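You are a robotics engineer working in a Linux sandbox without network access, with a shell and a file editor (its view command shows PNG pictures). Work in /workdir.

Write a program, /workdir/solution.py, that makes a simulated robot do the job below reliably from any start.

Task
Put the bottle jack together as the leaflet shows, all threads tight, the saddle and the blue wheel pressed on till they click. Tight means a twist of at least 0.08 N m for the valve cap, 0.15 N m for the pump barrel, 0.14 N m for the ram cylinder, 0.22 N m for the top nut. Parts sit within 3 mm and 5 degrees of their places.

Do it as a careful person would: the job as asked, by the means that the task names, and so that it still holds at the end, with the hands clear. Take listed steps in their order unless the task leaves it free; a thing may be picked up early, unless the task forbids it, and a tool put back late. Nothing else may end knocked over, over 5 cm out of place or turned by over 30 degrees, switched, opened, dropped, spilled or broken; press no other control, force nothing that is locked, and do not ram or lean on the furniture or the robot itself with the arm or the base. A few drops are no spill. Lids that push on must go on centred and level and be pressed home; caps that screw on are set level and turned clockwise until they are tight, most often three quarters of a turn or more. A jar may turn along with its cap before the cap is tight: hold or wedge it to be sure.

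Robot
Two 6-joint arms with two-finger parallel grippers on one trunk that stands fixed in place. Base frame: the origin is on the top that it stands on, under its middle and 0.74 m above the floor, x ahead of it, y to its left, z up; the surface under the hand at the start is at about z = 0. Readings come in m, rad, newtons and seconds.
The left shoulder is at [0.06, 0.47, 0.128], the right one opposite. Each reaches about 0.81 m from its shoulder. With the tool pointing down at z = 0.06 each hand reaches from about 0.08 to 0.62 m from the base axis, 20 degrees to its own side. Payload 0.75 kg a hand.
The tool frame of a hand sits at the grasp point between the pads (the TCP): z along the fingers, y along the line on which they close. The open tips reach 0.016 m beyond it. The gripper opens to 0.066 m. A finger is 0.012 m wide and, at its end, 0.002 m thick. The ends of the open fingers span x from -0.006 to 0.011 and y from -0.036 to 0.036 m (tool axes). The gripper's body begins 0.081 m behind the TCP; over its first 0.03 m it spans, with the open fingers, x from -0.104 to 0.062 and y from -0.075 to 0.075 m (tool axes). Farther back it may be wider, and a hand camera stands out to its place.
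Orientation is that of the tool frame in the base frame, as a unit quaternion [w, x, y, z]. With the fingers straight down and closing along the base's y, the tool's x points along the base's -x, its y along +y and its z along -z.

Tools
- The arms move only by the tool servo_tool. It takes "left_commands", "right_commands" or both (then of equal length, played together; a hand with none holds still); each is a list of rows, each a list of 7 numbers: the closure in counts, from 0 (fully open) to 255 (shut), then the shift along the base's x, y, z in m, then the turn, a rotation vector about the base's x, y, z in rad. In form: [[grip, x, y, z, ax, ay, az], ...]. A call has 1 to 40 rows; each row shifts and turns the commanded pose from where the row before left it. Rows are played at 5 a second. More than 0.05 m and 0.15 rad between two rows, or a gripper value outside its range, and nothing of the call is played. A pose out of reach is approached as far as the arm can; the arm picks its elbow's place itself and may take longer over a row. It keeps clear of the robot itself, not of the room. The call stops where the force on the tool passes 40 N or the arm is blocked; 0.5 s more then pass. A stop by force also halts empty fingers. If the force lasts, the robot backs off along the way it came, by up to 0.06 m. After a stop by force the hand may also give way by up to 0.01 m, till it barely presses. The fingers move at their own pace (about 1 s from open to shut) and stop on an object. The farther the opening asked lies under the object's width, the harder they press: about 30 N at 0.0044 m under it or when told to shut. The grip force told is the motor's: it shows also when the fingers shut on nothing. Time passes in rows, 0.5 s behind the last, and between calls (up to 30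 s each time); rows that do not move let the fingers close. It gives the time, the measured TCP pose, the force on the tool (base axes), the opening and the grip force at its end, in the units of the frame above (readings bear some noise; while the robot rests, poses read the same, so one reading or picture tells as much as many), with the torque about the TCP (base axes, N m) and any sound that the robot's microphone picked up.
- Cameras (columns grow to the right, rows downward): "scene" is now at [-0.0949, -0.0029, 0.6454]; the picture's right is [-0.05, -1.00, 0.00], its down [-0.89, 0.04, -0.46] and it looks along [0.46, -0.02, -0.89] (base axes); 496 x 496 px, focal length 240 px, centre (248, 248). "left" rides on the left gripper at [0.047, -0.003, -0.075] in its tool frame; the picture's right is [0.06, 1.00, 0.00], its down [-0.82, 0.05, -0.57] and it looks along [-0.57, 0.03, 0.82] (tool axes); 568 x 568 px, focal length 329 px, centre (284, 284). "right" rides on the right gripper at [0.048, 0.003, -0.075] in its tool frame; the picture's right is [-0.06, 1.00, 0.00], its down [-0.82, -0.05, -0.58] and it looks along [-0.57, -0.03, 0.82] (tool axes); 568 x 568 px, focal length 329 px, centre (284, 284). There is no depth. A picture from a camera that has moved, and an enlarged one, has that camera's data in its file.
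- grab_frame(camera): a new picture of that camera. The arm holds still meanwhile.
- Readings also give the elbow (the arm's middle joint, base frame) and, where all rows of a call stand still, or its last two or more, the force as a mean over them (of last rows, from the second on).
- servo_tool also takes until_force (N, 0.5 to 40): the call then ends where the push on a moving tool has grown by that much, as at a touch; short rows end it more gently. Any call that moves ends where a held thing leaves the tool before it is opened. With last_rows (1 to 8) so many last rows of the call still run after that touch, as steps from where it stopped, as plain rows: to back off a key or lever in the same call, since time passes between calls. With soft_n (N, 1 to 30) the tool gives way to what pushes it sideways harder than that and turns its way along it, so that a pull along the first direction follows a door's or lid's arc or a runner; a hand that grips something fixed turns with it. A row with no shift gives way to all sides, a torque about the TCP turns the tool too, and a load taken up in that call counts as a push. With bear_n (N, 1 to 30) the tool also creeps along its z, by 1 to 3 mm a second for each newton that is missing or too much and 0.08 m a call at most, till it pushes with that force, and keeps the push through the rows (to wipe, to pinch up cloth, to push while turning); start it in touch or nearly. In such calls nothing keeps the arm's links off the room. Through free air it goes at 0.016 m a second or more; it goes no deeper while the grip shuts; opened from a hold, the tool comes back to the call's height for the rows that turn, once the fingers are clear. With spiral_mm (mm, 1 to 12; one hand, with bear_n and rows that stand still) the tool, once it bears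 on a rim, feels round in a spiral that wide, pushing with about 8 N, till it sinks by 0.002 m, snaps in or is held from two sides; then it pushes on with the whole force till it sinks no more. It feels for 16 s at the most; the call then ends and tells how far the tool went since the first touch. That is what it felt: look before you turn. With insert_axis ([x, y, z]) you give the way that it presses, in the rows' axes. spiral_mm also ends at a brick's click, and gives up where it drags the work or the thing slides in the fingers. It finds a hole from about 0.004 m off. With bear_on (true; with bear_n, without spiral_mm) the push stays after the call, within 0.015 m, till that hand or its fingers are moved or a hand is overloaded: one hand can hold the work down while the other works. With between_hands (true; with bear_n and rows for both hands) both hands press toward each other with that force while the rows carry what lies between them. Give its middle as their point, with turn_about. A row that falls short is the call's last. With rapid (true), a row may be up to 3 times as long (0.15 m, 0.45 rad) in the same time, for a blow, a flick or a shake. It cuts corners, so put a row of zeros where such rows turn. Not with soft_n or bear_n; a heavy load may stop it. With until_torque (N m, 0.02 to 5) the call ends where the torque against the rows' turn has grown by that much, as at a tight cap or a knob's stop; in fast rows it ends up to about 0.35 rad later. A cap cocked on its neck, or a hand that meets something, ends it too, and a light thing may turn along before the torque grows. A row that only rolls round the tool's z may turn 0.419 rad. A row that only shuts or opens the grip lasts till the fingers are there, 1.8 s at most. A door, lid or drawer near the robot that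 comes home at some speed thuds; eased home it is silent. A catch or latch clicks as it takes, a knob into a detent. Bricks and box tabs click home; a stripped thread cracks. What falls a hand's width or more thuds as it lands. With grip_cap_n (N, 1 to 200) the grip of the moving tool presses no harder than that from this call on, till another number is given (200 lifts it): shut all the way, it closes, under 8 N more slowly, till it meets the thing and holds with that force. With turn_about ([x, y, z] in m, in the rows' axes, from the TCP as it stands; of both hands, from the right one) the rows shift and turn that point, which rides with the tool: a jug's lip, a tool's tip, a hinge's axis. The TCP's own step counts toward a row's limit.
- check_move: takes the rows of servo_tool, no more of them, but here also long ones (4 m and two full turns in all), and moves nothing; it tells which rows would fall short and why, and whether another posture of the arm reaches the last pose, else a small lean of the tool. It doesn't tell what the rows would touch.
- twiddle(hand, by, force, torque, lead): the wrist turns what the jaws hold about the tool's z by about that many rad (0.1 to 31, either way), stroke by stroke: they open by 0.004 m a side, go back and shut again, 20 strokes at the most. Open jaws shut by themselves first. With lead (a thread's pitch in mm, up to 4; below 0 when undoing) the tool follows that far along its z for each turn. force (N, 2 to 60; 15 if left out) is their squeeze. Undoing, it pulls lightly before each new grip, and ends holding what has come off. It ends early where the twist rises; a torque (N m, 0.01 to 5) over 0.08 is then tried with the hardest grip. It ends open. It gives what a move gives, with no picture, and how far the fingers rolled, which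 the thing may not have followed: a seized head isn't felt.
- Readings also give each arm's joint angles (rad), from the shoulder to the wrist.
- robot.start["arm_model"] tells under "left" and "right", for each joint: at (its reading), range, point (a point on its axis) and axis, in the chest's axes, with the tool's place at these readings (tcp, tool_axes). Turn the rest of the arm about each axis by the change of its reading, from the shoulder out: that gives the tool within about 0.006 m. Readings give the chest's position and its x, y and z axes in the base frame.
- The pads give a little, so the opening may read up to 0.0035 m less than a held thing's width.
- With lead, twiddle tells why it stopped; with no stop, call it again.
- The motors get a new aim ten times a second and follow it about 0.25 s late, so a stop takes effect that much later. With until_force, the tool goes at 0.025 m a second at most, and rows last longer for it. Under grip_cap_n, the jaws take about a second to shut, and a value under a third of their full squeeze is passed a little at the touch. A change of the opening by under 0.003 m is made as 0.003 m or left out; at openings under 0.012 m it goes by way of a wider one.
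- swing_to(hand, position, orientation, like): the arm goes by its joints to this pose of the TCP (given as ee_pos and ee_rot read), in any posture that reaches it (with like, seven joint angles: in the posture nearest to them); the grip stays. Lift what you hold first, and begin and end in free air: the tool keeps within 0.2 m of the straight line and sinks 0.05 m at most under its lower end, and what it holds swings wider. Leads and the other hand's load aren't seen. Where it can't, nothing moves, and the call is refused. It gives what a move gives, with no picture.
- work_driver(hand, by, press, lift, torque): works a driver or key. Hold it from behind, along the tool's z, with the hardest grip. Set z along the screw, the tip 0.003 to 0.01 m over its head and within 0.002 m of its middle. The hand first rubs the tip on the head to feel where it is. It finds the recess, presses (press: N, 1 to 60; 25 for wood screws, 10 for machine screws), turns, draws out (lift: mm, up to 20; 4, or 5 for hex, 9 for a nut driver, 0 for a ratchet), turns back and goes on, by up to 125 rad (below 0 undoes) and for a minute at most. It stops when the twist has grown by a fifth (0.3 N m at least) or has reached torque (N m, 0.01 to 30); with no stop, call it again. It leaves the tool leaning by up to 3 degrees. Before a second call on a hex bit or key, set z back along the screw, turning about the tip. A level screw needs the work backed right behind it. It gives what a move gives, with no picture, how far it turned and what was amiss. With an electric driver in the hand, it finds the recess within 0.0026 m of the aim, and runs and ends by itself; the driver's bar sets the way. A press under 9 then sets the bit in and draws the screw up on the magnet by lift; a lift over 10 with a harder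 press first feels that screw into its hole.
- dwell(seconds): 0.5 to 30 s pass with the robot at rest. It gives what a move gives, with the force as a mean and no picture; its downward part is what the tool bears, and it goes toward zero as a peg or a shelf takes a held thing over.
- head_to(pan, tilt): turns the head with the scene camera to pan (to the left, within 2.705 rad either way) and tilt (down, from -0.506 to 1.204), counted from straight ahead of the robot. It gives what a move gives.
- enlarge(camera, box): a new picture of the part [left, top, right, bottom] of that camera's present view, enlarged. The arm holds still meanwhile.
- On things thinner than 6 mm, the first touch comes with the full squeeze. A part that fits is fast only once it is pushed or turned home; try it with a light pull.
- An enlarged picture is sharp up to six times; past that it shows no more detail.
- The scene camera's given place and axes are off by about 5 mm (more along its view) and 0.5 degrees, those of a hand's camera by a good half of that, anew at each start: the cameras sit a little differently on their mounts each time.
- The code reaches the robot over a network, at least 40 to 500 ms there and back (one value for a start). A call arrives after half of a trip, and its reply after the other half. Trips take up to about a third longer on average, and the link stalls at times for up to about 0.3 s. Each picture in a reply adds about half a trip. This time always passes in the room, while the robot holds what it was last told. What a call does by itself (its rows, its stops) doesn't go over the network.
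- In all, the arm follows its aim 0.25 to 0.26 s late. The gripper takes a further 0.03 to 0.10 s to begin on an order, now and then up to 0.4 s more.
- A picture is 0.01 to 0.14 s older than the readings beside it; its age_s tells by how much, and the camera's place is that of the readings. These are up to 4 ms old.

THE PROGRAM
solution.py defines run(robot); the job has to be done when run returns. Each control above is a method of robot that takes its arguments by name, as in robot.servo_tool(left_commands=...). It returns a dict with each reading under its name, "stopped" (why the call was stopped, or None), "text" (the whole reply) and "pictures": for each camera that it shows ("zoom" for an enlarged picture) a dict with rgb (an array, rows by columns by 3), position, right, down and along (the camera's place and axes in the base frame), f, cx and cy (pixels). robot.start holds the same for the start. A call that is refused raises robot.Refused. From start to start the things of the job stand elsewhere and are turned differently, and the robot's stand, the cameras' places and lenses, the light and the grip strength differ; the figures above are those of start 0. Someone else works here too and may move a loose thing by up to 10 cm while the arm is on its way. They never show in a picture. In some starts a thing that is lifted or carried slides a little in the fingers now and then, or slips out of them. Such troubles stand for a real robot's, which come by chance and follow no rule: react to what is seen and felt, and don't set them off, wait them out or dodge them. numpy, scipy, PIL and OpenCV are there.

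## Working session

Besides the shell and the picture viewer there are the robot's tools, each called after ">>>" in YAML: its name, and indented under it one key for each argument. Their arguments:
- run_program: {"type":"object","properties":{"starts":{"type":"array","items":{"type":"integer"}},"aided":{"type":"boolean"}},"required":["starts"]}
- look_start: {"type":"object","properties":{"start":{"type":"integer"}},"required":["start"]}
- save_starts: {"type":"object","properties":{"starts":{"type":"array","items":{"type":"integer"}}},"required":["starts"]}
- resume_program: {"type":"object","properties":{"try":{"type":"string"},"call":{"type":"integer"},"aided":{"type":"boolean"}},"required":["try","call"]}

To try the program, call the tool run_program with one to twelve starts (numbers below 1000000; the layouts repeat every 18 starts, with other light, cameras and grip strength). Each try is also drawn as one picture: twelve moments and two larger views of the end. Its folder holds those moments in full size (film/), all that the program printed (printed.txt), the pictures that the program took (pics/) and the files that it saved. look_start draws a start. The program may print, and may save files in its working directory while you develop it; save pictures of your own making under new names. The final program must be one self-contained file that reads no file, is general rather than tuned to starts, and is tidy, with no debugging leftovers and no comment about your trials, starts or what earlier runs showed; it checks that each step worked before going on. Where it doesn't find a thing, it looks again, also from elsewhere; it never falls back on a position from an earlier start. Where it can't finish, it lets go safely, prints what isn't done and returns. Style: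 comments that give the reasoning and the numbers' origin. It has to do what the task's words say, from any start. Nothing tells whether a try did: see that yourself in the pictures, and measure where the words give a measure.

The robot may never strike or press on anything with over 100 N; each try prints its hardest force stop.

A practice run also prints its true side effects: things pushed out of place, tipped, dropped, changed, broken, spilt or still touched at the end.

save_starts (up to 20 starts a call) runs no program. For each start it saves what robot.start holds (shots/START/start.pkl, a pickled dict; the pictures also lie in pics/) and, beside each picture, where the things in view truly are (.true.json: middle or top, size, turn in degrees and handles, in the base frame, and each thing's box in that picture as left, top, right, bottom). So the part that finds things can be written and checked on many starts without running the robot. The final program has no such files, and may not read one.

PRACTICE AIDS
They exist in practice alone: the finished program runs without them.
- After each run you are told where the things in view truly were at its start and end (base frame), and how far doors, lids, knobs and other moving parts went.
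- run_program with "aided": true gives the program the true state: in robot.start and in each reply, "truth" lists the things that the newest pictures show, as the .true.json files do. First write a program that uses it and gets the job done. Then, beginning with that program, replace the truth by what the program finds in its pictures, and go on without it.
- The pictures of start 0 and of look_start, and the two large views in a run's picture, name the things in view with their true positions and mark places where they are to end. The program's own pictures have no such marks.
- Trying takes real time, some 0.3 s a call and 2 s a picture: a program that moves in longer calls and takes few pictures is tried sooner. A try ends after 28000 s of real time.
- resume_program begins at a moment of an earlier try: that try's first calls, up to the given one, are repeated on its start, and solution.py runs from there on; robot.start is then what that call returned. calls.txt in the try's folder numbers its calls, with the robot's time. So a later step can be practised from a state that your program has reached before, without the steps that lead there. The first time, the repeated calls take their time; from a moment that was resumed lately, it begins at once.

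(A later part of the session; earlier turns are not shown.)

```bash
cd /workdir/dev; cat m7_bench.py m8_plan.py
```

```text
# ---------------------------------------------------------------- the bench and what is on it

class Trouble(Exception):
    """A step went otherwise than it should."""


class Thing:
    def __init__(self, kind, T):
        self.kind, self.T = kind, T
        self.fitted = []   # the solids of the parts that have been put on it

    @property
    def solids(self):
        return SHAPE[self.kind] + self.fitted

    @property
    def body(self):
        return self.solids, self.T

    @property
    def centre(self):
        return carry(self.T, middle(SHAPE[self.kind]))

    def overlaps(self, other):
        points = carry(inv(other.T) @ self.T, np.vstack([s.skin(6 * MM) for s in SHAPE[self.kind]] + [middle(SHAPE[self.kind])]))
        return min(s.gaps(points).min() for s in SHAPE[other.kind]) < 0


def seen_by(pic, bodies):
    return [(solids, inv(pic.T) @ T) for solids, T in bodies]


# Where a hand waits: outside the scene camera's view of the table.
PARKED = {side: joints_for(side, pose((0.25, SHOULDER[side][1], 0.28), DOWN)) for side in SHOULDER}


class Bench:
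    """What is known of the table, and the ways to look at it and to move over it."""

    def __init__(self, robot):
        self.robot = robot
        self.arms = {side: Arm(robot, side) for side in SHOULDER}
        self.base = None
        self.loose = []
        self.fixtures = []
        self.scene_error = np.zeros(3)   # by how much the scene camera misplaces things

    def bodies(self, without=()):
        return [thing.body for thing in [self.base, *self.loose, *self.fixtures] if thing and thing not in without]

    def room(self, arm, without=(), more=()):
        others = [body for other in self.arms.values() if other is not arm
                  for body in arm_bodies(other.side, other.q, other.width)]
        return Room(arm.side, self.bodies(without) + others + list(more))

    def travel(self, arm, q, more=(), margin=0.025):
        """Bring an arm through free air to these joint angles."""
        load = None
        if arm.load:
            thing, held = arm.load
            load = carry(held, np.vstack([s.skin(8 * MM) for s in SHAPE[thing.kind]]))
        room = self.room(arm, more=more)
        for share, speed in ((1, 0.03), (0.5, 0.02), (0.25, 0.012)):
            way = room.way(arm.q, q, arm.width, load, margin * share)
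            if way is not None:
                return arm.follow(way, speed)
        raise Trouble("no free way for the %s arm" % arm.side)

    def park(self, *arms, more=()):
        for arm in arms:
            if np.abs(arm.q - PARKED[arm.side]).max() > 0.15:
                self.travel(arm, PARKED[arm.side], more)

    # ------------------------------------------------------------ the view from the head

    def overview(self):
        """The table as the scene camera sees it: as a whole, and put together from enlarged parts."""
        shot = self.robot.grab_frame(camera="scene")["pictures"]["scene"]
        side, size = int(0.5 * shot["f"]), shot["rgb"].shape[1]
        tiles = []
        for row, columns in enumerate(([-1.5, -0.5, 0.5], [-2, -1, 0, 1])):
            top = int(shot["cy"] - 0.46 * shot["f"]) + row * side
            for column in columns:
                left = int(np.clip(shot["cx"] + column * side, 0, size - side))
                tiles.append(self.robot.enlarge(camera="scene", box=[left, top, left + side, top + side])["pictures"]["zoom"])
        pics = Picture(shot), mosaic(tiles)
        for pic in pics:
            pic.T = shifted(pic.T, -self.scene_error)
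        return pics

    def take_stock(self, pic, wanted, any_rest=False):
        """Add to the loose things those of the wanted kinds that the picture shows."""
        robot = [(STAND, np.eye(4))] + [b for arm in self.arms.values() for b in arm_bodies(arm.side, arm.q, arm.width)]
        known = self.bodies()
        free = open_table(pic, robot + known) & (pic.rgb.max(axis=2) > 0)
        found = [(score, Thing(kind, T)) for kind in set(wanted)
                 for score, T in sightings(pic, kind, RESTS[kind][:None if any_rest else 1], free, seen_by(pic, known))]
        wanted = list(wanted)
        for score, thing in sorted(found, key=lambda sighting: -sighting[0]):
            if score > 0.6 and thing.kind in wanted and not any(thing.overlaps(t) or t.overlaps(thing) for t in self.loose):
                thing.score = score
                self.loose.append(thing)
                wanted.remove(thing.kind)
        return wanted

    def survey(self):
        """Clear the view, and find the leaflet, the base and the parts."""
        # The hands start over everything, and the straight way to the side leads up and off the leaflet.
        for arm in self.arms.values():
            arm.follow(along(arm.side, arm.T, tool_at(arm.side, PARKED[arm.side])))
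        self.robot.head_to(pan=0, tilt=1.05)
        whole, close = self.overview()
        score, T = find_leaflet(whole)
        self.fixtures = [Thing("leaflet", T)]
        self.take_stock(close, ["base"])
        self.base = self.loose.pop()
        missing = self.take_stock(close, [kind for kind in COUNT if kind != "base" for _ in range(COUNT[kind])])
        log("missing", missing, whole=whole, close=close, truth=Spy.truth, things=[(t.kind, t.T, t.score) for t in self.loose], leaflet=T, base=self.base.T)
        self.place_rack()
        seen = self.base.T
        self.calibrate()
        # The hands now know the base's place better than the head's camera does.
        self.scene_error = (seen - self.base.T)[:3, 3]
        for thing in self.loose + self.fixtures:
            thing.T = shifted(thing.T, -self.scene_error)

    def place_rack(self):
        """The rack has the table's colour, so its pose is taken from the three rings on it."""
        rings = [thing for thing in self.loose if thing.kind in ("seal", "washer")]
        best = 0.01, None
        for count in (3, 2):
            for spots in itertools.permutations(RACK, count):
                for some in itertools.combinations(rings, count):
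                    if all(ring.kind == kind for ring, (kind, _) in zip(some, spots)):
                        model, seen = np.array([at for _, at in spots]) * MM, np.array([ring.centre for ring in some])
                        (x, y, _), (u, v, _) = (model - model.mean(axis=0)).T, (seen - seen.mean(axis=0)).T
                        T = pose(seen.mean(axis=0) * [1, 1, 0], Z * np.arctan2(x @ v - y @ u, x @ u + y @ v)) @ pose(-model.mean(axis=0))
                        best = min(best, (np.abs(carry(T, model) - seen)[:, :2].max(), T), key=lambda trial: trial[0])
            if best[1] is not None:
                self.fixtures.append(Thing("rack", best[1]))
                return

    # ------------------------------------------------------------ learning the arms' errors

    def base_in(self, pic, arm):
        """The base's pose in the camera's axes and how sure that is, when the camera may be turned
        by several degrees from how it is thought to be."""
        solids, best = SHAPE["base"], (0, None, None)
        others = seen_by(pic, self.bodies(without=[self.base])) + arm.in_view()
        for roll in (0, -5 * DEG, 5 * DEG):
            T = inv(pic.T) @ self.base.T
            sight = unit(carry(T, middle(solids)))
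            T = pose(rot=sight * roll) @ T
            T = pose(rot=swing(sight, pic.rays(best_shift(pic, solids, T, 0.25 * pic.f, others)[1]))) @ T
            for reach in (20, 10, 5):
                T, share, info = fit(pic, solids, T, [0.015] * 3 + [0.1] * 3, others, reach)
            if share > best[0]:
                best = share, T, info
            if share > 0.6:
                break
        return best

    def viewpoints(self, arm, count):
        """Joint angles from which the base is seen so as to tell the most about the arm's errors."""
        chance, room = np.random.default_rng(1), self.room(arm)
        aim, offers = carry(self.base.T, [0, 0, 0.03]), []
        for _ in range(400):
            rot = turn(np.r_[chance.normal(size=2) * 0.45, 0]) @ turn(Z * chance.uniform(-np.pi, np.pi)) @ DOWN
            # The base is to be a little above the picture's middle, where the fingers don't hide it.
            sight = carry(arm.mount, unit([0, -0.3, 1]) * chance.uniform(0.19, 0.27))
            q = joints_for(arm.side, pose(aim - rot @ sight, rot))
            if leeway(q) > 0 and (rot @ unit(sight - arm.mount[:3, 3]))[2] < -0.6 and room.clearance(q, OPEN, enough=0.05) > 0.045:
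                camera = tool_at(arm.side, q) @ arm.mount
                J = np.array([step_between(camera, tool_at(arm.side, q + 1e-4 * e) @ arm.mount) / 1e-4 for e in np.eye(6)])
                J = np.c_[J.T, np.eye(6), step_map(inv(self.base.T) @ camera)[:, [0, 1, 5]]]
                offers.append((q, J.T @ np.diag(1 / np.square([0.5 * MM] * 3 + [0.003] * 3)) @ J))
        known, chosen = np.diag(1 / np.r_[ARM_DOUBT, [0.02] * 3] ** 2), []
        for _ in range(min(count, len(offers))):
            q, info = offers.pop(int(np.argmax([np.linalg.slogdet(known + info)[1] for _, info in offers])))
            known, chosen = known + info, chosen + [q]
        return sorted(chosen, key=lambda q: q[5])

    def solve_arms(self, views):
        """Joint offsets and camera mounts that explain the views, and the base's poses. A view is (arm,
        angles as read, the base in the camera's axes, weights, number of the base's place)."""
        arms, guess = list(self.arms.values()), self.base.T
        places = max(view[4] for view in views) + 1
        doubt = np.r_[ARM_DOUBT, ARM_DOUBT, [0.1, 0.1, 1] * places]

        def unpack(x):
            x = x * doubt
            return ({arm: (e[:6], nudged(arm.told_mount, e[6:])) for arm, e in zip(arms, x[:24].reshape(2, 12))},
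                    [nudged(guess, [dx, dy, 0, 0, 0, yaw]) for dx, dy, yaw in x[24:].reshape(-1, 3)])

        def misses(x):
            errors, bases = unpack(x)
            return np.concatenate([weights @ step_between(seen, inv(tool_at(arm.side, read + errors[arm][0]) @ errors[arm][1]) @ bases[place])
                                   for arm, read, seen, weights, place in views] + [x])

        result = least_squares(misses, np.zeros(len(doubt)), method="lm")
        return 2 * result.cost, *unpack(result.x)

    def calibrate(self):
        """Look at the base from several sides with each hand, and work out the arms' errors from that."""
        views, cost, place = [], 0, 0
        for arm in self.arms.values():
            for q in self.viewpoints(arm, 7):
                self.travel(arm, q, margin=0.045)
                pic = arm.look()
                share, seen, info = self.base_in(pic, arm)
                log("view", arm.side, share, q, pic=pic, seen=seen)
                if share < 0.5:
                    continue
                # The joints' readings have steps of 1.5 mrad, which bounds what a view can tell.
                floor = step_map(inv(seen)) @ np.diag([0.3 * MM] * 3 + [0.0012] * 3)
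                weights = np.linalg.cholesky(np.linalg.inv(np.linalg.inv(info) + floor @ floor.T)).T
                result = self.solve_arms(views + [(arm, pic.read, seen, weights, place)])
                if result[0] > cost + 60:   # far more than the six numbers of a view may add: it was moved
                    place += 1
                    result = self.solve_arms(views + [(arm, pic.read, seen, weights, place)])
                views.append((arm, pic.read, seen, weights, place))
                cost, errors, bases = result
                arm.offsets, arm.mount = errors[arm]
                self.base.T = bases[-1]
                log("  cost", cost, place, arm.offsets / DEG, step_between(arm.told_mount, arm.mount) * 1e3, self.base.T[:2, 3] * 1e3, yaw_of(self.base.T) / DEG)
            self.park(arm)
        for arm in self.arms.values():
            arm.offsets, arm.mount = errors[arm]


# How far the six joints, and the camera's place and turn, are apt to be off, as the task gives it.
ARM_DOUBT = np.array([2 * DEG] * 6 + [2.5 * MM] * 3 + [0.35 * DEG] * 3)


# ---------------------------------------------------------------- where to take hold

PAD = np.array([2, 0, 10]) * MM   # the middle of the pads' flat ends, in the tool's axes

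# For each kind: its width between the fingers and the places along its axis at which it may be taken,
# in mm, the best first. They leave the fingertips clear of what the part goes into.
HOLDS = {
    "valve": (10.6, [22.5, 13]), "cap": (28.1, [15]), "washer": (26.5, [1, 6.5]), "barrel": (25, [29, 22]),
    "seal": (3, [3.5, 6.5]), "cylinder": (30.7, [100, 62]), "ram": (22, [126, 80]), "tank": (49, [72, 50]),
    "nut": (46.2, [14]), "wheel": (24, [11.5]), "saddle": (31, [10.5]), "spring": (22, [14.5, 10]),
    "plunger": (25, [40]), "lever": (15.8, [52]), "pin": (20, [46]), "handle": (22, [95]),
}
SCREWED = {"cap": 0.08, "barrel": 0.15, "cylinder": 0.14, "nut": 0.22}   # N m, from the task
# Weight in N and height of its middle in mm, of the parts heavy enough to swivel between the fingers.
HEAVY = {"cylinder": (3.3, 57), "ram": (4.1, 70), "lever": (2.0, 50), "handle": (1.6, 85)}
EITHER_WAY = {"cylinder": 115, "spring": 20, "seal": 5, "washer": 2.4, "valve": 24}   # alike at both ends; lengths in mm
GRIP = {"washer": 8}   # N; the full squeeze flips so thin a ring out of the fingers
WALL = 24.6   # a seal squashes in a grip across it, so it is taken by its wall, this many mm from its middle
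SPARE, LOOSE = 9 * MM, 5 * MM   # how far each finger opens beyond a part, to take it and to leave it


class Seat:
    """A part's place in the base's axes. It comes from the side that way points to, and starts to
    go in depth before it; from clear before it on, the hand is free to go any way. A thin ring is
    let go drop before it, where the fingertips meet the plate."""

    def __init__(self, kind, at, depth, clear=0, axis=Z, way=None, drop=0):
        self.kind, self.T = kind, pose(np.array(at) * MM, swing(Z, axis))
        self.depth, self.clear, self.drop = depth * MM, max(depth, clear) * MM, drop * MM
        self.way = axis if way is None else way


# The leaflet's steps 2 to 17.
STEPS = [
    *(Seat("valve", (*port, 18), 12.7) for port in PORTS),
    *(Seat("cap", (*port, 23.5), 7.2, 18) for port in PORTS),
    Seat("washer", (*STUD, PLATE), 12.8, drop=6),
    Seat("barrel", (*STUD, 20.3), 9.5),
    Seat("seal", (*RING, PLATE), 11.2, drop=13),
    Seat("cylinder", (*RING, PLATE), 11.2),
    Seat("ram", (*RING, PLATE), 115),
    Seat("tank", (*RING, 22), 30, 141),
    Seat("seal", (*RING, 106.5), 5, 57),
    Seat("nut", (*RING, 111.5), 20.5, 52),
    Seat("wheel", (*WHEEL_STUD, 21.3), 10.4),
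    Seat("saddle", (*RING, 153.5), 9.5),
    Seat("spring", (*STUD, 55.5), 5),
    Seat("plunger", (*STUD, 40), 20.5, 36),
    Seat("lever", (14, 0, 92), 17.5, axis=X, way=Z),
    Seat("pin", (PIVOT[0], 19.5, PIVOT[2]), 34, axis=-Y),
    Seat("handle", (85, 0, 92), 36, axis=X),
]


def hold_on(station, lean, aside, roll):
    """The tool's pose in a part's axes. With no lean it comes from the part's far end."""
    return pose((0, 0, station * MM), turn(Z * roll) @ DOWN @ turn(Y * lean)) @ pose(Y * aside * MM - PAD)


def rolls(kind):
    return np.arange(0, FULL, {"nut": FULL / 6, "lever": HALF}.get(kind, 15 * DEG))


def ways_to_hold(kind):
    return [(station, lean * DEG, aside) for station in HOLDS[kind][1] for lean in range(-165, 181, 15)
            for aside in ((WALL, -WALL) if kind == "seal" else (0,))]


class Site:
    """A pose at which a part lies, or is to be set, and how well each arm can hold it there."""

    def __init__(self, rooms, kind, T, seat=None):
        self.rooms, self.kind, self.T, self.seat = rooms, kind, T, seat
        self.known = {}

    def stations(self, tool):
        """The poses that the tool passes, from the hold on outward."""
        if self.seat is not None:
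            out = (self.T @ inv(self.seat.T))[:3, :3] @ self.seat.way
            way = [shifted(tool, out * d) for d in (self.seat.drop, self.seat.depth, self.seat.clear + 0.02)]
            return way + [nudged(way[0], [0, 0, -0.045, 0, 0, 0])]
        return [tool, nudged(tool, [0, 0, -0.03, 0, 0, 0]), nudged(tool, [0, 0, -0.07, 0, 0, 0]), shifted(tool, Z * 0.04)]

    def strain(self, arm, tool):
        """How awkward that pose of the tool is for the arm, and its joint angles on the way out."""
        tilt = np.arccos(np.clip(-tool[2, 2], -1, 1))
        if abs(tool[2, 1]) > 0.1 or tilt > 70 * DEG or (self.seat and self.kind in SCREWED and tilt > 5 * DEG):
            return np.inf, None
        way = np.array([joints_for(arm.side, T) for T in self.stations(tool)])
        spare = min(map(leeway, way))
        if spare < 0 or np.ptp(way, axis=0).max() > 1.5:
            return np.inf, None
        return tilt ** 2 + 0.03 * abs(way[0][5]) + 3 * max(0, 0.15 - spare), way

    def squeeze(self, arm, way):
        """How little room the hand has on that way. The fingertips may come closer to things than the rest."""
        room, grip = self.rooms[arm], HOLDS[self.kind][0] * MM
        width, least = min(OPEN, grip + 2 * (LOOSE if self.seat else SPARE)), 0.012
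        for q in way:
            least = room.clearance(q, width, enough=least, tips=False)
            if least < 1.5 * MM:
                return np.inf
        tips = min(room.clearance(way[0], w, enough=0.006) for w in (width, grip))
        if tips < (-1.5 * MM if self.seat else 0):
            return np.inf
        return 0.5 * (1 - least / 0.012) ** 2 + 0.2 * (1 - tips / 0.006) ** 2

    def best(self, arm, hold):
        """The least cost of a hold over the rolls about the part's axis, and the tool's pose for it."""
        if (arm, hold) not in self.known:
            best = np.inf, None
            weight, height = HEAVY.get(self.kind, (0, 0))
            # The pads bear a twist of some 0.06 N m.
            if weight * abs(hold[0] - height) * MM * np.hypot(*self.T[:2, 2]) < 0.06:
                tools = [self.T @ hold_on(*hold, roll) for roll in rolls(self.kind)]
                for (cost, way), tool in sorted(((self.strain(arm, T), T) for T in tools), key=lambda offer: offer[0][0]):
                    if cost >= best[0] - 0.01:
                        break
                    best = min(best, (cost + self.squeeze(arm, way), tool), key=lambda offer: offer[0])
            self.known[arm, hold] = best
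        return self.known[arm, hold]


class Move:
    """The easiest way to take a part from one site to another, if there is one under the bound."""

    def __init__(self, start, goal, bound=np.inf):
        self.goal, self.cost = goal, np.inf
        for hold in sorted(ways_to_hold(start.kind), key=lambda hold: abs(hold[1])):
            for arm in start.rooms:
                cost = 0.2 * HOLDS[start.kind][1].index(hold[0])
                for site in sorted((start, goal), key=lambda site: not site.known):
                    if cost < min(bound, self.cost):
                        cost += site.best(arm, hold)[0]
                if cost < min(bound, self.cost):
                    self.cost, self.arm, self.start = cost, arm, start
                    self.take, self.leave = start.best(arm, hold)[1], goal.best(arm, hold)[1]


def free_spots(room, near, count):
    """Places on the table with room around them, the best first and not too close to each other."""
    grid = [np.array([x, y, 0.02]) for x in np.arange(0.1, 0.55, 0.025) for y in np.arange(-0.4, 0.41, 0.025)]
    gaps = [room.gap(np.array([p, p + Z * 0.06]), enough=0.1, table=False) for p in grid]
    merits = [gap - 0.1 * min(np.linalg.norm(p - n) for n in near) - 0.1 * abs(p[1]) for p, gap in zip(grid, gaps)]
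    spots = []
    for k in np.argsort(merits)[::-1]:
        if gaps[k] > 0.035 and len(spots) < count and all(np.linalg.norm(grid[k] * [1, 1, 0] - p) > 0.07 for p in spots):
            spots.append(grid[k] * [1, 1, 0])
    return spots


def first_move(bench, thing, seat):
    """The first move of the easiest route to the seat. A part that lies the wrong way, or out of the
    right arm's reach, is set down on the table on the way, once or twice."""
    kind = thing.kind
    rooms = {arm: Room(arm.side, bench.bodies(without=[thing])) for arm in bench.arms.values()}
    room = next(iter(rooms.values()))
    flips = [np.eye(4)] + ([overturned(EITHER_WAY[kind])] if kind in EITHER_WAY and abs(thing.T[2, 2]) < 0.5 else [])
    starts = [Site(rooms, kind, thing.T @ flip) for flip in flips]
    goal = Site(rooms, kind, bench.base.T @ seat.T, seat)
    cheapest = functools.partial(min, key=lambda move: move.cost)
    best = cheapest(Move(start, goal) for start in starts)
    least, stop = best.cost, 1.5   # a stop on the way costs as much as a tool that leans by 70 degrees
    if least < stop + 0.5:
        return best
    skin = np.vstack([s.skin(10 * MM) for s in SHAPE[kind]])
    rests = [(rest, period) for rest, period in RESTS[kind] if rest[2, 2] > -0.5 and carry(rest, skin)[:, 2].min() < 5 * MM]
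    stages = [Site(rooms, kind, T) for spot in free_spots(room, [thing.centre, bench.base.centre], 8) for rest, period in rests
              for T in (pose(spot, Z * yaw) @ rest for yaw in (np.arange(0, FULL, 45 * DEG) if abs(rest[2, 2]) < 0.5 else [0]))
              if room.gap(carry(T, skin), table=False) > 0.02]
    reached, leading = [], []
    for stage in sorted(stages, key=lambda stage: -stage.T[2, 2]):
        if least < np.inf and stage.T[2, 2] < 0.5 < goal.T[2, 2]:
            break
        first = cheapest(Move(start, stage, least - stop) for start in starts)
        last = Move(stage, goal, least - stop)
        reached, leading = reached + [first], leading + [last]
        if first.cost + stop + last.cost < least:
            best, least = first, first.cost + stop + last.cost
    if least == np.inf:
        for first, last in sorted(itertools.product(reached, leading), key=lambda pair: pair[0].cost + pair[1].cost):
            if first.cost + last.cost < np.inf and Move(first.goal, last.start).cost < np.inf:
                return first
        raise Trouble("no way to bring the %s to its place" % kind)
    return best
```

```bash
cd /workdir/dev; cat m9_job.py devhead.py x_common.py x_ring.py x_raw.py lib.py build.sh show.sh snaps.py
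```

```text
# ---------------------------------------------------------------- the job

STILL = np.zeros(6)
SPRINGINESS = 0.87 * MM   # how far the aim lies beyond a touch for each newton


class Job(Bench):

    def other(self, arm):
        return next(other for other in self.arms.values() if other is not arm)

    def refind(self, arm, pic, thing, reach=0.025):
        """Correct a loose thing's pose from a hand's picture; gives the score."""
        solids = SHAPE[thing.kind]
        others = seen_by(pic, self.bodies(without=[thing])) + arm.in_view()
        far = np.linalg.norm(thing.centre - pic.T[:3, 3])
        T = match(pic, solids, thing.T, reach * pic.f / far, others)[1]
        for reach in (12, 5):
            T, score = settle(pic, solids, T, others, reach)
        log("refind", thing.kind, score, (T - thing.T)[:3, 3] * 1e3, turn_of(T @ inv(thing.T))[2] / DEG, pic=pic, kind=thing.kind, T=T, width=arm.width, mount=arm.mount)
        if score > 0.6:
            thing.T = T
        return score

    def pick(self, thing, arm, tool):
        width = HOLDS[thing.kind][0] * MM
        hold = inv(thing.T) @ tool
        self.park(self.other(arm))
        arm.open_to(width + 2 * SPARE)
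        self.travel(arm, joints_for(arm.side, nudged(tool, [0, 0, -0.07, 0, 0, 0])))
        if self.refind(arm, arm.look(), thing) < 0.6:
            raise Trouble("the %s is not where it was" % thing.kind)
        tool = thing.T @ hold
        near = nudged(tool, [0, 0, -0.025, 0, 0, 0])
        arm.follow(along(arm.side, arm.T, near), speed=0.015)
        arm.settle_at(near, 2.5 * MM)
        arm.settle_at(tool, 0.8 * MM)
        log("at hold", step_between(tool, arm.T) * 1e3)
        arm.grip(0, grip_cap_n=GRIP.get(thing.kind, 200))
        log("gripped", arm.width * 1e3, step_between(tool, arm.T) * 1e3)
        if abs(arm.width - width) > 3.5 * MM:
            raise Trouble("the fingers did not close on the %s" % thing.kind)
        held = inv(arm.T) @ thing.T
        # The fingers have brought it into the middle between them.
        arm.load = thing, shifted(held, -Y * carry(held, carry(hold, PAD))[1])
        self.loose.remove(thing)
        # The first millimetres go slowly and straight, off the washer's peg and clear of the neighbours.
        start = arm.T
        for height in (0.006, 0.013):
            arm.step_to(shifted(start, Z * height))
        arm.follow(along(arm.side, arm.T, shifted(start, Z * 0.045)), speed=0.012)

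    def check_load(self, arm, pic):
        """Correct the load's pose in the fingers. It is taken to have slid only where that fits the picture clearly better."""
        thing, held = arm.load
        prior, pads, fingers = inv(arm.mount) @ held, inv(held) @ pose(PAD), arm.in_view(load=False)
        trials = []
        for doubt, reaches in (([0.7 * MM, 0.4 * MM, 0.7 * MM, 0.3 * DEG, 0.5 * DEG, 0.3 * DEG], (6, 4)),
                               ([3 * MM, 0.7 * MM, 3 * MM, 1 * DEG, 6 * DEG, 1 * DEG], (20, 10, 4))):
            T = prior
            for reach in reaches:
                T, share, _ = fit(pic, SHAPE[thing.kind], T, doubt, fingers, reach, prior, pads)
            trials.append((share, arm.mount @ T))
        share, seen = trials[1] if trials[1][0] > trials[0][0] + 0.08 else trials[0]
        log("load", thing.kind, arm.width * 1e3, *[(round(s, 2), step_between(pose(PAD), T @ pads) * ([1e3] * 3 + [1 / DEG] * 3)) for s, T in trials], pic=pic, kind=thing.kind, held=held, seen=seen, mount=arm.mount, width=arm.width)
        arm.load = thing, seen
        return share

    def check_base(self, arm, pic):
        others = seen_by(pic, self.bodies(without=[self.base])) + arm.in_view()
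        T = prior = inv(pic.T) @ self.base.T
        for reach in (12, 5):
            T, share, _ = fit(pic, self.base.solids, T, [4 * MM, 4 * MM, 1.5 * MM, 0.3 * DEG, 0.3 * DEG, 2 * DEG], others, reach, prior)
        seen = pic.T @ T
        log("base", share, step_between(self.base.T, seen) * ([1e3] * 3 + [1 / DEG] * 3), Tc=T)
        if share > 0.45:
            self.base.T = pose([*seen[:2, 3], 0], Z * yaw_of(seen))
        return seen

    def aim(self, arm, S, tool):
        """The tool's pose that puts its load at S, turned about the load's axis so as to be like tool."""
        thing, held = arm.load
        spin = yaw_of(inv(S) @ tool @ held)
        if thing.kind == "lever":
            spin = np.round(spin / HALF) * HALF
        return S @ pose(rot=Z * spin) @ inv(held)

    def bear(self, arm, way, force, seconds=1.0, **options):
        return arm.play([STILL] * round(seconds * 5), bear_n=force, insert_axis=[float(v) for v in way], **options)

    def let_go(self, arm, way=-Z, back=0.045):
        """Take the push off, so that the hand doesn't lurch, then open and draw back."""
        push = -arm.force @ way
        if push > 2:
            arm.play([np.r_[-way * push * SPRINGINESS, 0, 0, 0]])
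        arm.grip(min(OPEN, arm.width + 2 * LOOSE))
        arm.load = None
        log("let go", arm.T[:3, 3] * 1e3, arm.force)
        arm.follow(along(arm.side, arm.T, nudged(arm.T, [0, 0, -back, 0, 0, 0])), speed=0.015)

    def put(self, arm, S, tool):
        """Set the load down on the table."""
        thing, _ = arm.load
        self.travel(arm, joints_for(arm.side, shifted(self.aim(arm, S, tool), Z * 0.04)))
        self.check_load(arm, arm.look())
        tool = self.aim(arm, S, tool)
        arm.follow(along(arm.side, arm.T, shifted(tool, Z * 0.012)), speed=0.012)
        arm.settle_at(shifted(tool, Z * 0.003), 1.5 * MM)
        r = self.bear(arm, -Z, 2, 1.4)
        log("put", state(arm, tool, Z, r))
        thing.T = shifted(S, ((arm.T @ arm.load[1])[:3, 3] - S[:3, 3]) * [1, 1, 0])
        self.let_go(arm)
        self.loose.append(thing)

    def bring(self, arm, seat, tool):
        """Bring the load to just before its seat. Gives the tool's pose with it seated, and the way out."""
        thing, _ = arm.load
        out = self.base.T[:3, :3] @ seat.way
        self.travel(arm, joints_for(arm.side, shifted(self.aim(arm, self.base.T @ seat.T, tool), out * (seat.clear + 0.02))))
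        for back in (seat.clear + 0.006, seat.depth + 0.003):
            pic = arm.look()
            self.check_load(arm, pic)
            tool = self.aim(arm, self.check_base(arm, pic) @ seat.T, tool)
            goal = shifted(tool, out * back)
            if arm.off(goal, PAD) > 0.03:
                arm.follow(along(arm.side, arm.T, shifted(goal, out * 0.006)), speed=0.008)
            tip = arm.load[1][:3, 3]
            arm.settle_at(goal, 0.6 * MM, tip)
            log("before", back * 1e3, (carry(arm.T, tip) - carry(goal, tip)) * 1e3, turn_of(inv(goal) @ arm.T) / DEG)
        return tool, out

    def fetch(self, seat):
        """Take a part for that seat, by way of the table if need be, and bring it before the seat."""
        thing = min((t for t in self.loose if t.kind == seat.kind), key=lambda t: np.linalg.norm(t.centre - self.base.centre))
        while True:
            move = first_move(self, thing, seat)
            log("plan", seat.kind, move.cost, move.arm.side, "tilts", [round(np.arccos(np.clip(-T[2, 2], -1, 1)) / DEG) for T in (move.take, move.leave)], "to", move.goal.T[:3, 3] * 1e3)
            thing.T = move.start.T
            self.pick(thing, move.arm, move.take)
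            if move.goal.seat:
                return thing, move.arm, *self.bring(move.arm, seat, move.leave)
            self.put(move.arm, move.goal.T, move.leave)

# ---- dev only
import pickle, time, copy
LOG = []
np.set_printoptions(precision=2, suppress=True, linewidth=200)
def log(*a, **k):
    s = ' '.join(('%.3f' % x) if isinstance(x, (float, np.floating)) else str(x) for x in a)
    with open('log.txt', 'a') as f:
        f.write('[%d] ' % Spy.calls + s + '\n')
    if k:
        k = {n: (packed(v) if isinstance(v, Picture) else v) for n, v in k.items()}
        with open('log.pkl', 'ab') as f:
            pickle.dump(dict(text=s, call=Spy.calls, **k), f)
def packed(p):
    return dict(rgb=p.raw, f=p.f, centre=p.centre, T=p.T, read=getattr(p, 'read', None))
class Spy:
    calls = 0
    truth = []
    def __init__(self, robot):
        self._r = robot; self.start = robot.start; self.Refused = robot.Refused
    def __getattr__(self, name):
        f = getattr(self._r, name)
        def g(**k):
            Spy.calls += 1
            r = f(**k)
            if r.get('truth'): Spy.truth = r['truth']
            with open('replies.txt', 'a') as o:
                o.write('[%d] %s %s\n' % (Spy.calls, name, {n: (len(v) if 'commands' in n else v) for n, v in k.items()}))
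                if name not in ('grab_frame', 'enlarge'):
                    side = k.get('hand') or ('left' if 'left_commands' in k else 'right')
                    o.write('    ' + ' | '.join(l for l in r['text'].split('\n') if not l.startswith(('chest', 'head', 'left_' if side == 'right' else 'right_', side + '_j', side + '_el', side + '_ee_rot', side + ' joints'))) + '\n')
            return r
        return g
def save(job, name):
    st = dict(calls=Spy.calls, bench={k: v for k, v in job.__dict__.items() if k not in ('robot', 'arms')},
              arms={s: {k: v for k, v in a.__dict__.items() if k != 'robot'} for s, a in job.arms.items()})
    class P(pickle.Pickler):
        def persistent_id(self, o):
            if isinstance(o, type) and o.__name__ in ('Thing', 'Lathe', 'Block', 'Seat'): return ('cls', o.__name__)
            if isinstance(o, Arm): return ('arm', o.side)
    with open('state_%s.pkl' % name, 'wb') as f: P(f).dump(st)
    log('saved', name)
def restore(cls, robot, fn):
    job = cls.__new__(cls); job.robot = robot
    job.arms = {s: Arm.__new__(Arm) for s in SHOULDER}
    class U(pickle.Unpickler):
        def persistent_load(self, p): return globals()[p[1]] if p[0] == 'cls' else job.arms[p[1]]
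    st = U(open(fn, 'rb')).load()
    job.__dict__.update(st['bench']); Spy.calls = st['calls']
    for s, a in job.arms.items(): a.__dict__.update(st['arms'][s]); a.robot = robot
    return job

def truth_of(job, name):
    t = job.robot.grab_frame(camera='scene').get('truth', [])
    B = [x for x in t if x['name'] == 'jack base']
    if not B: return None
    B = pose([*B[0]['centre'][:2], 0], Z * B[0]['yaw'] * DEG)
    return [((carry(inv(B), x['centre']) * 1e3).round().tolist(), x['tilt'], x['yaw']) for x in t if name in x['name']]
def state(arm, tool, out, r=None):
    tip = arm.load[1][:3, 3]; d = carry(arm.T, tip) - carry(tool, tip)
    return 'left %.1f side %s tilt %s F %s w %.1f %s' % (d @ out * 1e3, (d - out * (d @ out)) * 1e3, turn_of(inv(tool) @ arm.T) / DEG, arm.force, arm.width * 1e3,
        '' if r is None else ' | '.join(l for l in r['text'].split('\n') if not l.startswith(('chest', 'head', 'left', 'right', 'clock'))))

def twiddle(b, arm, tool, out, **k):
    r = arm.note(b.robot.twiddle(hand=arm.side, **k))
    log('twiddle', list(k.values()), state2(arm, tool, out, r), r['clock'])
    return r
def state2(arm, tool, out, r):
    d = arm.T[:3, 3] - tool[:3, 3]
    return 'left %.1f side %s rot %.0f F %s w %.1f %s' % (d @ out * 1e3, (d - out * (d @ out))[:2] * 1e3, turn_of(inv(tool) @ arm.T)[2] / DEG, arm.force, arm.width * 1e3,
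        ' | '.join(l for l in r['text'].split('\n') if not l.startswith(('chest', 'head', 'left', 'right', 'clock'))))
def insert(b, arm, seat, tool, out):
    r = arm.step_to(shifted(tool, out * (seat.depth - 0.003))); log('in', state(arm, tool, out, r))
    for k in range(6):
        was = arm.T[:3, 3] @ out
        r = b.bear(arm, -out, 4, min(5, 1 + max(0, (arm.T - tool)[:3, 3] @ out) / 0.016)); log('bear', state(arm, tool, out, r))
        if was - arm.T[:3, 3] @ out < 0.0005: break
def after(b, arm, t, seat):
    b.base.fitted += [s.placed(seat.T) for s in t.solids]
    pic = arm.look()
    log('after', truth_of(b, t.kind), pic=pic, base=b.base.T)
def screw(b, arm, seat, tool, out):
    kind = seat.kind
    S = b.base.T @ seat.T
    centred = shifted(tool, (S[:3, 3] - carry(tool, [0.0005, 0, 0])) * [1, 1, 0] + Z * 0.0015)
    stroke = 0.56 if kind == 'barrel' else 3.0
    first = nudged(centred, [0, 0, 0, 0, 0, -min(stroke, 1.05) / 2])
    push = arm.force[2]
    if push > 2: arm.play([np.r_[Z * push * SPRINGINESS, 0, 0, 0]])
    for k in range(50 if kind == 'barrel' else 14):
        arm.grip(HOLDS[kind][0] * MM + 0.012) if k == 0 else arm.open_to(HOLDS[kind][0] * MM + 0.012)
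        arm.settle_at(first, 1.2 * MM, tries=4)
        r = twiddle(b, arm, centred, out, by=stroke, force=20, torque=SCREWED[kind] * 1.4, lead=1.5)
        if kind != 'barrel' or k % 5 == 0: log(truth_of(b, kind))
        if 'stopped' in r['text']: break
    log(truth_of(b, kind))
    return centred, first



def snap(b, arm, what):
    pic = arm.look([84, 40, 484, 440])
    B = b.base.T
    tr = [((carry(inv(B), x['centre']) * 1e3).round().tolist(), x['tilt']) for x in Spy.truth if 'seal' in x['name'] or 'washer' in x['name']]
    log('snap', what, 'tool', carry(inv(B), arm.T[:3, 3]) * 1e3, 'w %.1f' % (arm.width * 1e3), arm.force, tr, pic=pic)

def run(robot):
    robot = Spy(robot)
    b = restore(Job, robot, '/workdir/runs/017_start3/state_3.pkl')
    seat = STEPS[4]
    t, arm, tool, out = b.fetch(seat)
    insert(b, arm, seat, tool, out); snap(b, arm, 'washer down')
    b.let_go(arm); after(b, arm, t, seat); save(b, '4')
    seat = STEPS[6]
    t, arm, tool, out = b.fetch(seat)
    snap(b, arm, 'before'); save(b, 'seal')
    insert(b, arm, seat, tool, out); snap(b, arm, 'down')
    push = arm.force[2]
    if push > 2: arm.play([np.r_[Z * push * SPRINGINESS, 0, 0, 0]])
    arm.grip(0.008); snap(b, arm, 'open 8')
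    arm.grip(0.013); snap(b, arm, 'open 13')
    arm.step_to(shifted(arm.T, Z * 0.008)); snap(b, arm, 'up 8')
    arm.step_to(shifted(arm.T, Z * 0.02)); snap(b, arm, 'up 28')

def run(robot):
    robot = Spy(robot)
    def snap(what, r):
        s = robot.enlarge(camera='left', box=[204, 160, 364, 320])
        log('snap', what, 'tool', r['left_ee_pos'], r['left_width'], r['left_grasp_force'], r['stopped'], [(x['centre'], x['tilt'], x['yaw']) for x in Spy.truth if 'washer' in x['name']], pic=Picture(s['pictures']['zoom']))
    snap('open', robot.start)
    snap('grip', robot.servo_tool(left_commands=[[255, 0, 0, 0, 0, 0, 0]], grip_cap_n=8))
    snap('wait', robot.servo_tool(left_commands=[[255, 0, 0, 0, 0, 0, 0]] * 5))
    for k in range(5):
        snap('up', robot.servo_tool(left_commands=[[255, 0, 0, 0.003, 0, 0, 0]]))
import glob,os,pickle,sys,time
from PIL import Image, ImageDraw
_d=os.path.dirname(os.path.abspath(__file__))
def source(): return ''.join(open(f).read() for f in sorted(glob.glob(_d+'/m[0-9]*.py')))
for _f in sorted(glob.glob(_d+'/m[0-9]*.py')): exec(compile(open(_f).read(),_f,'exec'))
np.set_printoptions(precision=2,suppress=True,linewidth=170)
def overlay(pic,bodies,scale=1,cols=((0,255,0),(0,255,255),(255,0,255),(255,255,0)),gain=1.4,others=()):
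    im=np.clip(pic.rgb*gain,0,255).astype(np.uint8)
    im=cv2.resize(im,None,fx=scale,fy=scale,interpolation=cv2.INTER_CUBIC)
    for i,(s,T) in enumerate(bodies):
        o=Outline(pic,s,T,[b for j,b in enumerate(bodies) if j!=i]+list(others))
        for p in pic.pixels(carry(T,o.points)):
            q=np.rint((p+.5)*scale-.5).astype(int); im[max(q[1],0):q[1]+1+(scale>=2),max(q[0],0):q[0]+1+(scale>=2)]=cols[i%len(cols)]
    return im
def sheet(ims,n,fn='/tmp/a.png',labels=None):
    h=max(i.shape[0] for i in ims); w=max(i.shape[1] for i in ims)
    W=Image.new('RGB',(w*n,h*((len(ims)+n-1)//n)))
    for k,i in enumerate(ims):
        im=Image.fromarray(np.ascontiguousarray(i))
        if labels: ImageDraw.Draw(im).text((3,3),str(labels[k]),fill=(255,255,255))
        W.paste(im,(w*(k%n),h*(k//n)))
    W.save(fn)
exec(open(_d+'/devhead.py').read())
def log(*a,**k): print(*a)
def unpack(d):
    T=d['T']; p=Picture(dict(rgb=d['rgb'],f=d['f'],cx=d['centre'][0]+.5,cy=d['centre'][1]+.5,right=T[:3,0],down=T[:3,1],along=T[:3,2],position=T[:3,3])); p.read=d['read']; return p
def entries(run):
    f=open(glob.glob(f'{_d}/../runs/{run}*/log.pkl')[0],'rb'); out=[]
    while True:
        try: e=pickle.load(f)
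        except EOFError: return out
        out.append({k:(unpack(v) if isinstance(v,dict) and 'rgb' in v else v) for k,v in e.items()})
#!/bin/bash
# usage: build.sh exp.py  -> dev solution with logging
cd /workdir/dev; cat m[0-9]*.py devhead.py x_common.py $1 > ../solution.py; python3 -m py_compile ../solution.py && rm -rf ../__pycache__ && echo built
#!/bin/bash
# usage: show.sh run [grep -v pattern]
sed -e 's/np.float64//g; s/array//g; s/  */ /g; s/\[ /[/g; s/ \]/]/g; s/fingers rolled/rolled/' /workdir/runs/$1*/log.txt | cut -c1-${W:-200} | grep -v -E "${2:-base 0|at hold|before|let go}"
from lib import *
E=[e for e in entries(sys.argv[1]) if e['text'].startswith('snap')]
n=int(sys.argv[2]) if len(sys.argv)>2 else 4; w=int(sys.argv[3]) if len(sys.argv)>3 else 400
sheet([cv2.resize(np.clip(e['pic'].raw*1.3,0,255).astype(np.uint8),(w,w),interpolation=cv2.INTER_AREA) for e in E],n,labels=[str(e['call'])+e['text'][4:].split('tool')[0] for e in E])
```

```bash
cd /workdir/dev; for r in 019 020 021 022; do echo == $r; W=260 ./show.sh $r 'XXXX' | head -14; done; cat ../runs/022_start3/replies.txt | cut -c1-330 | head -30
```

```text
== 019
[225] refind washer 0.961 [-6.37 3.79 0.] -0.363
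[236] grip 200 tool [-0.55 -0.17 0.09] w 26.3 32.900 None [([0.427, 0.322, 0.017], 0)]
[238] lift 3 tool [-0.44 -0.27 0.29] w 26.3 32.700 None [([0.428, 0.321, 0.018], 0)]
[240] lift 6 tool [1.8 -1.05 6.25] w 26.3 33.100 None [([0.43, 0.32, 0.024], 0)]
[242] lift 12 tool [0.22 -1.09 11.43] w 26.3 32.800 None [([0.428, 0.32, 0.029], 0)]
[252] refind washer 0.969 [0.23 -1.82 0.] 1.682
[260] grip 8 tool [1.46 -0.28 1.86] w 27.4 9.400 None [([0.428, 0.32, 0.017], 0)]
[262] lift 3 tool [-1.46 0.78 1.98] w 27.4 9.200 None [([0.425, 0.321, 0.017], 0)]
[264] lift 6 tool [-1.85 0.87 3.48] w 27.4 8.100 None [([0.425, 0.321, 0.019], 0)]
[266] lift 12 tool [0.61 -0.21 11.53] w 27.4 8.500 None [([0.427, 0.32, 0.027], 0)]
[274] refind seal 0.935 [-8.85 3.44 0.] 9.358
[284] grip 48 tool [0.22 -0.18 0.16] w 47.7 0.200 None [([0.46, 0.457, 0.019], 0), ([0.45, 0.377, 0.019], 0)]
[286] lift tool [-0.03 -1.39 5.34] w 47.4 0.900 None [([0.46, 0.457, 0.019], 0), ([0.45, 0.376, 0.02], 0)]
[297] grip 44 tool [-0.58 -0.4 -0.14] w 42.5 1.000 None [([0.46, 0.457, 0.019], 0), ([0.45, 0.376, 0.019], 0)]
== 020
[223] plan washer 0.442 left tilts [15, 15] to [281.37 -5.99 17.]
[225] refind washer 0.976 [-6.12 3.64 0.] 0.001
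[233] at hold [-0.77 -0.61 -0.09 -1.7 -3.56 3.6]
[234] gripped 25.900 [0.52 -0.57 0.13 -2.09 4.73 7.97]
[239] load washer 0.000 ((0.2), ([-0.15, 0.07, -0.05, -0. , -0.01, -0.])) ((0.21), ([-2.47, -0.32, -0.74, 0.05, -1.24, 0.02]))
[239] base 0.624 [1.62 1.14 0.02 -0.06 0.04 -0.25]
[245] before 18.800 [0.11 -0.96 0.66] [-0.01 -0.31 -0.22]
[246] load washer 0.000 ((0.11), ([-0.03, -0.01, -0.01, 0. , -0. , 0.])) ((0.31), ([-2.59, 0.27, -1.29, -0.04, -1.41, -0.02]))
[246] base 0.621 [-0.39 -0.03 0.26 -0.22 0.06 0.04]
[252] before 15.800 [0.87 0.37 -1.16] [-0.01 0.08 0.03]
[253] in left 14.1 side [1.26 -1.12 0.] tilt [-0.4 -0.2 0.14] F [0.2 -0.9 2.1] w 0.0 
[254] bear left 13.7 side [1.18 -1.03 0.] tilt [-0.46 -0.26 -0.03] F [1.54 -4.83 6.82] w 0.0 
[255] snap washer down tool [67.06 0.57 45.95] w 0.0 [1.54 -4.83 6.82] []
[257] let go [281.62 -7.8 48.77] [0.63 -2.39 0.2]
== 021
[223] plan washer 0.502 left tilts [0, 0] to [281.37 -5.99 17.]
[225] refind washer 0.955 [-6.43 3.83 0.] 0.014
[231] at hold [0.1 0.62 0.04 -2.04 0.89 -4.6]
[232] gripped 26.600 [1.18 0.09 0.82 -1. 4.75 -4.6]
[237] load washer 0.000 ((0.2), ([-0.07, -0.01, -0.04, 0. , -0.01, 0.])) ((0.3), ([-2.25, -0.04, -1.04, 0. , -1.08, 0.]))
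[237] base 0.243 [-0.13 -0.24 0.83 -0.08 -0.14 1.27]
[243] before 18.800 [-0.13 -0.01 0.7] [0.06 -0.05 0.04]
[244] load washer 0.000 ((0.18), ([-0.25, 0. , -0.08, 0. , 0.01, -0.])) ((0.39), ([-1.9 , 0.17, -0.93, -0.01, 0.06, -0.02]))
[244] base 0.188 [-0.08 -0.41 -0.57 0.04 -0.06 1.13]
[250] before 15.800 [0.48 -0.49 0.1] [-0.14 -0.08 -0.12]
[251] in left 15.8 side [0.43 -0.51 0.] tilt [-0.06 -0.16 0.36] F [-1.1 0.7 12.2] w 0.0 
[252] bear left 15.9 side [0.38 -0.41 0.] tilt [0.1 -0.16 0.37] F [-1.05 2. 6.73] w 0.0 
[253] snap washer down tool [62.06 1.14 46.14] w 0.0 [-1.05 2. 6.73] []
[255] let go [282.67 -1.83 46.15] [0.5 -0.45 -0.38]
== 022
[1] snap open tool [0.4291, 0.3202, 0.0346] 0.044 0.000 None [([0.428, 0.322, 0.017], 0, -96.0)]
[3] snap grip tool [0.4277, 0.3203, 0.0336] 0.027 8.200 None [([0.427, 0.322, 0.017], 0, -90.0)]
[5] snap wait tool [0.4276, 0.3203, 0.0335] 0.027 8.600 None [([0.427, 0.322, 0.017], 0, -90.0)]
[7] snap up tool [0.4272, 0.3205, 0.0335] 0.027 8.500 None [([0.427, 0.322, 0.017], 0, -90.0)]
[9] snap up tool [0.4255, 0.3213, 0.0336] 0.027 9.600 None [([0.426, 0.323, 0.017], 0, -91.0)]
[11] snap up tool [0.4243, 0.3215, 0.036] 0.011 5.600 stopped in row 1 (left hand): the held thing left the tool; the commanded pose is now the measured one [([0.425, 0.322, 0.017], 0, -91.0)]
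[13] snap up tool [0.4232, 0.3222, 0.0362] 0.000 25.800 stopped in row 1 (left hand): the held thing left the tool; the commanded pose is now the measured one [([0.428, 0.32, 0.017], 0, -90.0)]
[15] snap up tool [0.423, 0.3222, 0.0362] 0.000 26.400 None [([0.428, 0.32, 0.017], 0, -90.0)]
[1] enlarge {'camera': 'left', 'box': [204, 160, 364, 320]}
[2] servo_tool {'left_commands': 1, 'grip_cap_n': 8}
    clock: 620.6 | left_ee_pos: [0.4277, 0.3203, 0.0336] | left_force: [1.8, -1.5, 1.2] | left_mean force: [1.81, -0.68, 0.45] | left_moment: [0.06, 0.12, 0.01] | left_width: 0.0266 | left_grasp_force: 8.2
[3] enlarge {'camera': 'left', 'box': [204, 160, 364, 320]}
[4] servo_tool {'left_commands': 5}
    clock: 622.5 | left_ee_pos: [0.4276, 0.3203, 0.0335] | left_force: [2.3, 0.0, 1.0] | left_mean force: [1.95, -0.88, 0.91] | left_moment: [0.05, 0.08, 0.02] | left_width: 0.0266 | left_grasp_force: 8.6
[5] enlarge {'camera': 'left', 'box': [204, 160, 364, 320]}
[6] servo_tool {'left_commands': 1}
    clock: 623.7 | left_ee_pos: [0.4272, 0.3205, 0.0335] | left_force: [1.4, -1.4, -2.1] | left_moment: [-0.02, -0.17, -0.01] | left_width: 0.0266 | left_grasp_force: 8.5
[7] enlarge {'camera': 'left', 'box': [204, 160, 364, 320]}
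[8] servo_tool {'left_commands': 1}
    clock: 624.8 | left_ee_pos: [0.4255, 0.3213, 0.0336] | left_force: [1.0, -0.2, -2.2] | left_moment: [-0.02, -0.18, -0.01] | left_width: 0.0266 | left_grasp_force: 9.6
[9] enlarge {'camera': 'left', 'box': [204, 160, 364, 320]}
[10] servo_tool {'left_commands': 1}
    clock: 626.7 | left_ee_pos: [0.4243, 0.3215, 0.036] | left_force: [2.6, -1.0, 0.1] | left_moment: [0.1, 0.06, -0.02] | left_width: 0.0107 | left_grasp_force: 5.6 | stopped in row 1 (left hand): the held thing left the tool; the commanded pose is now the measured one
[11] enlarge {'camera': 'left', 'box': [204, 160, 364, 320]}
[12] servo_tool {'left_commands': 1}
    clock: 628.2 | left_ee_pos: [0.4232, 0.3222, 0.0362] | left_force: [-1.2, -0.8, -1.1] | left_moment: [-0.05, -0.15, 0.0] | left_width: 0.0 | left_grasp_force: 25.8 | stopped in row 1 (left hand): the held thing left the tool; the commanded pose is now the measured one
[13] enlarge {'camera': 'left', 'box': [204, 160, 364, 320]}
[14] servo_tool {'left_commands': 1}
    clock: 629.3 | left_ee_pos: [0.423, 0.3222, 0.0362] | left_force: [1.2, -0.9, -1.9] | left_moment: [-0.05, -0.15, 0.0] | left_width: 0.0 | left_grasp_force: 26.4
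[15] enlarge {'camera': 'left', 'box': [204, 160, 364, 320]}
```

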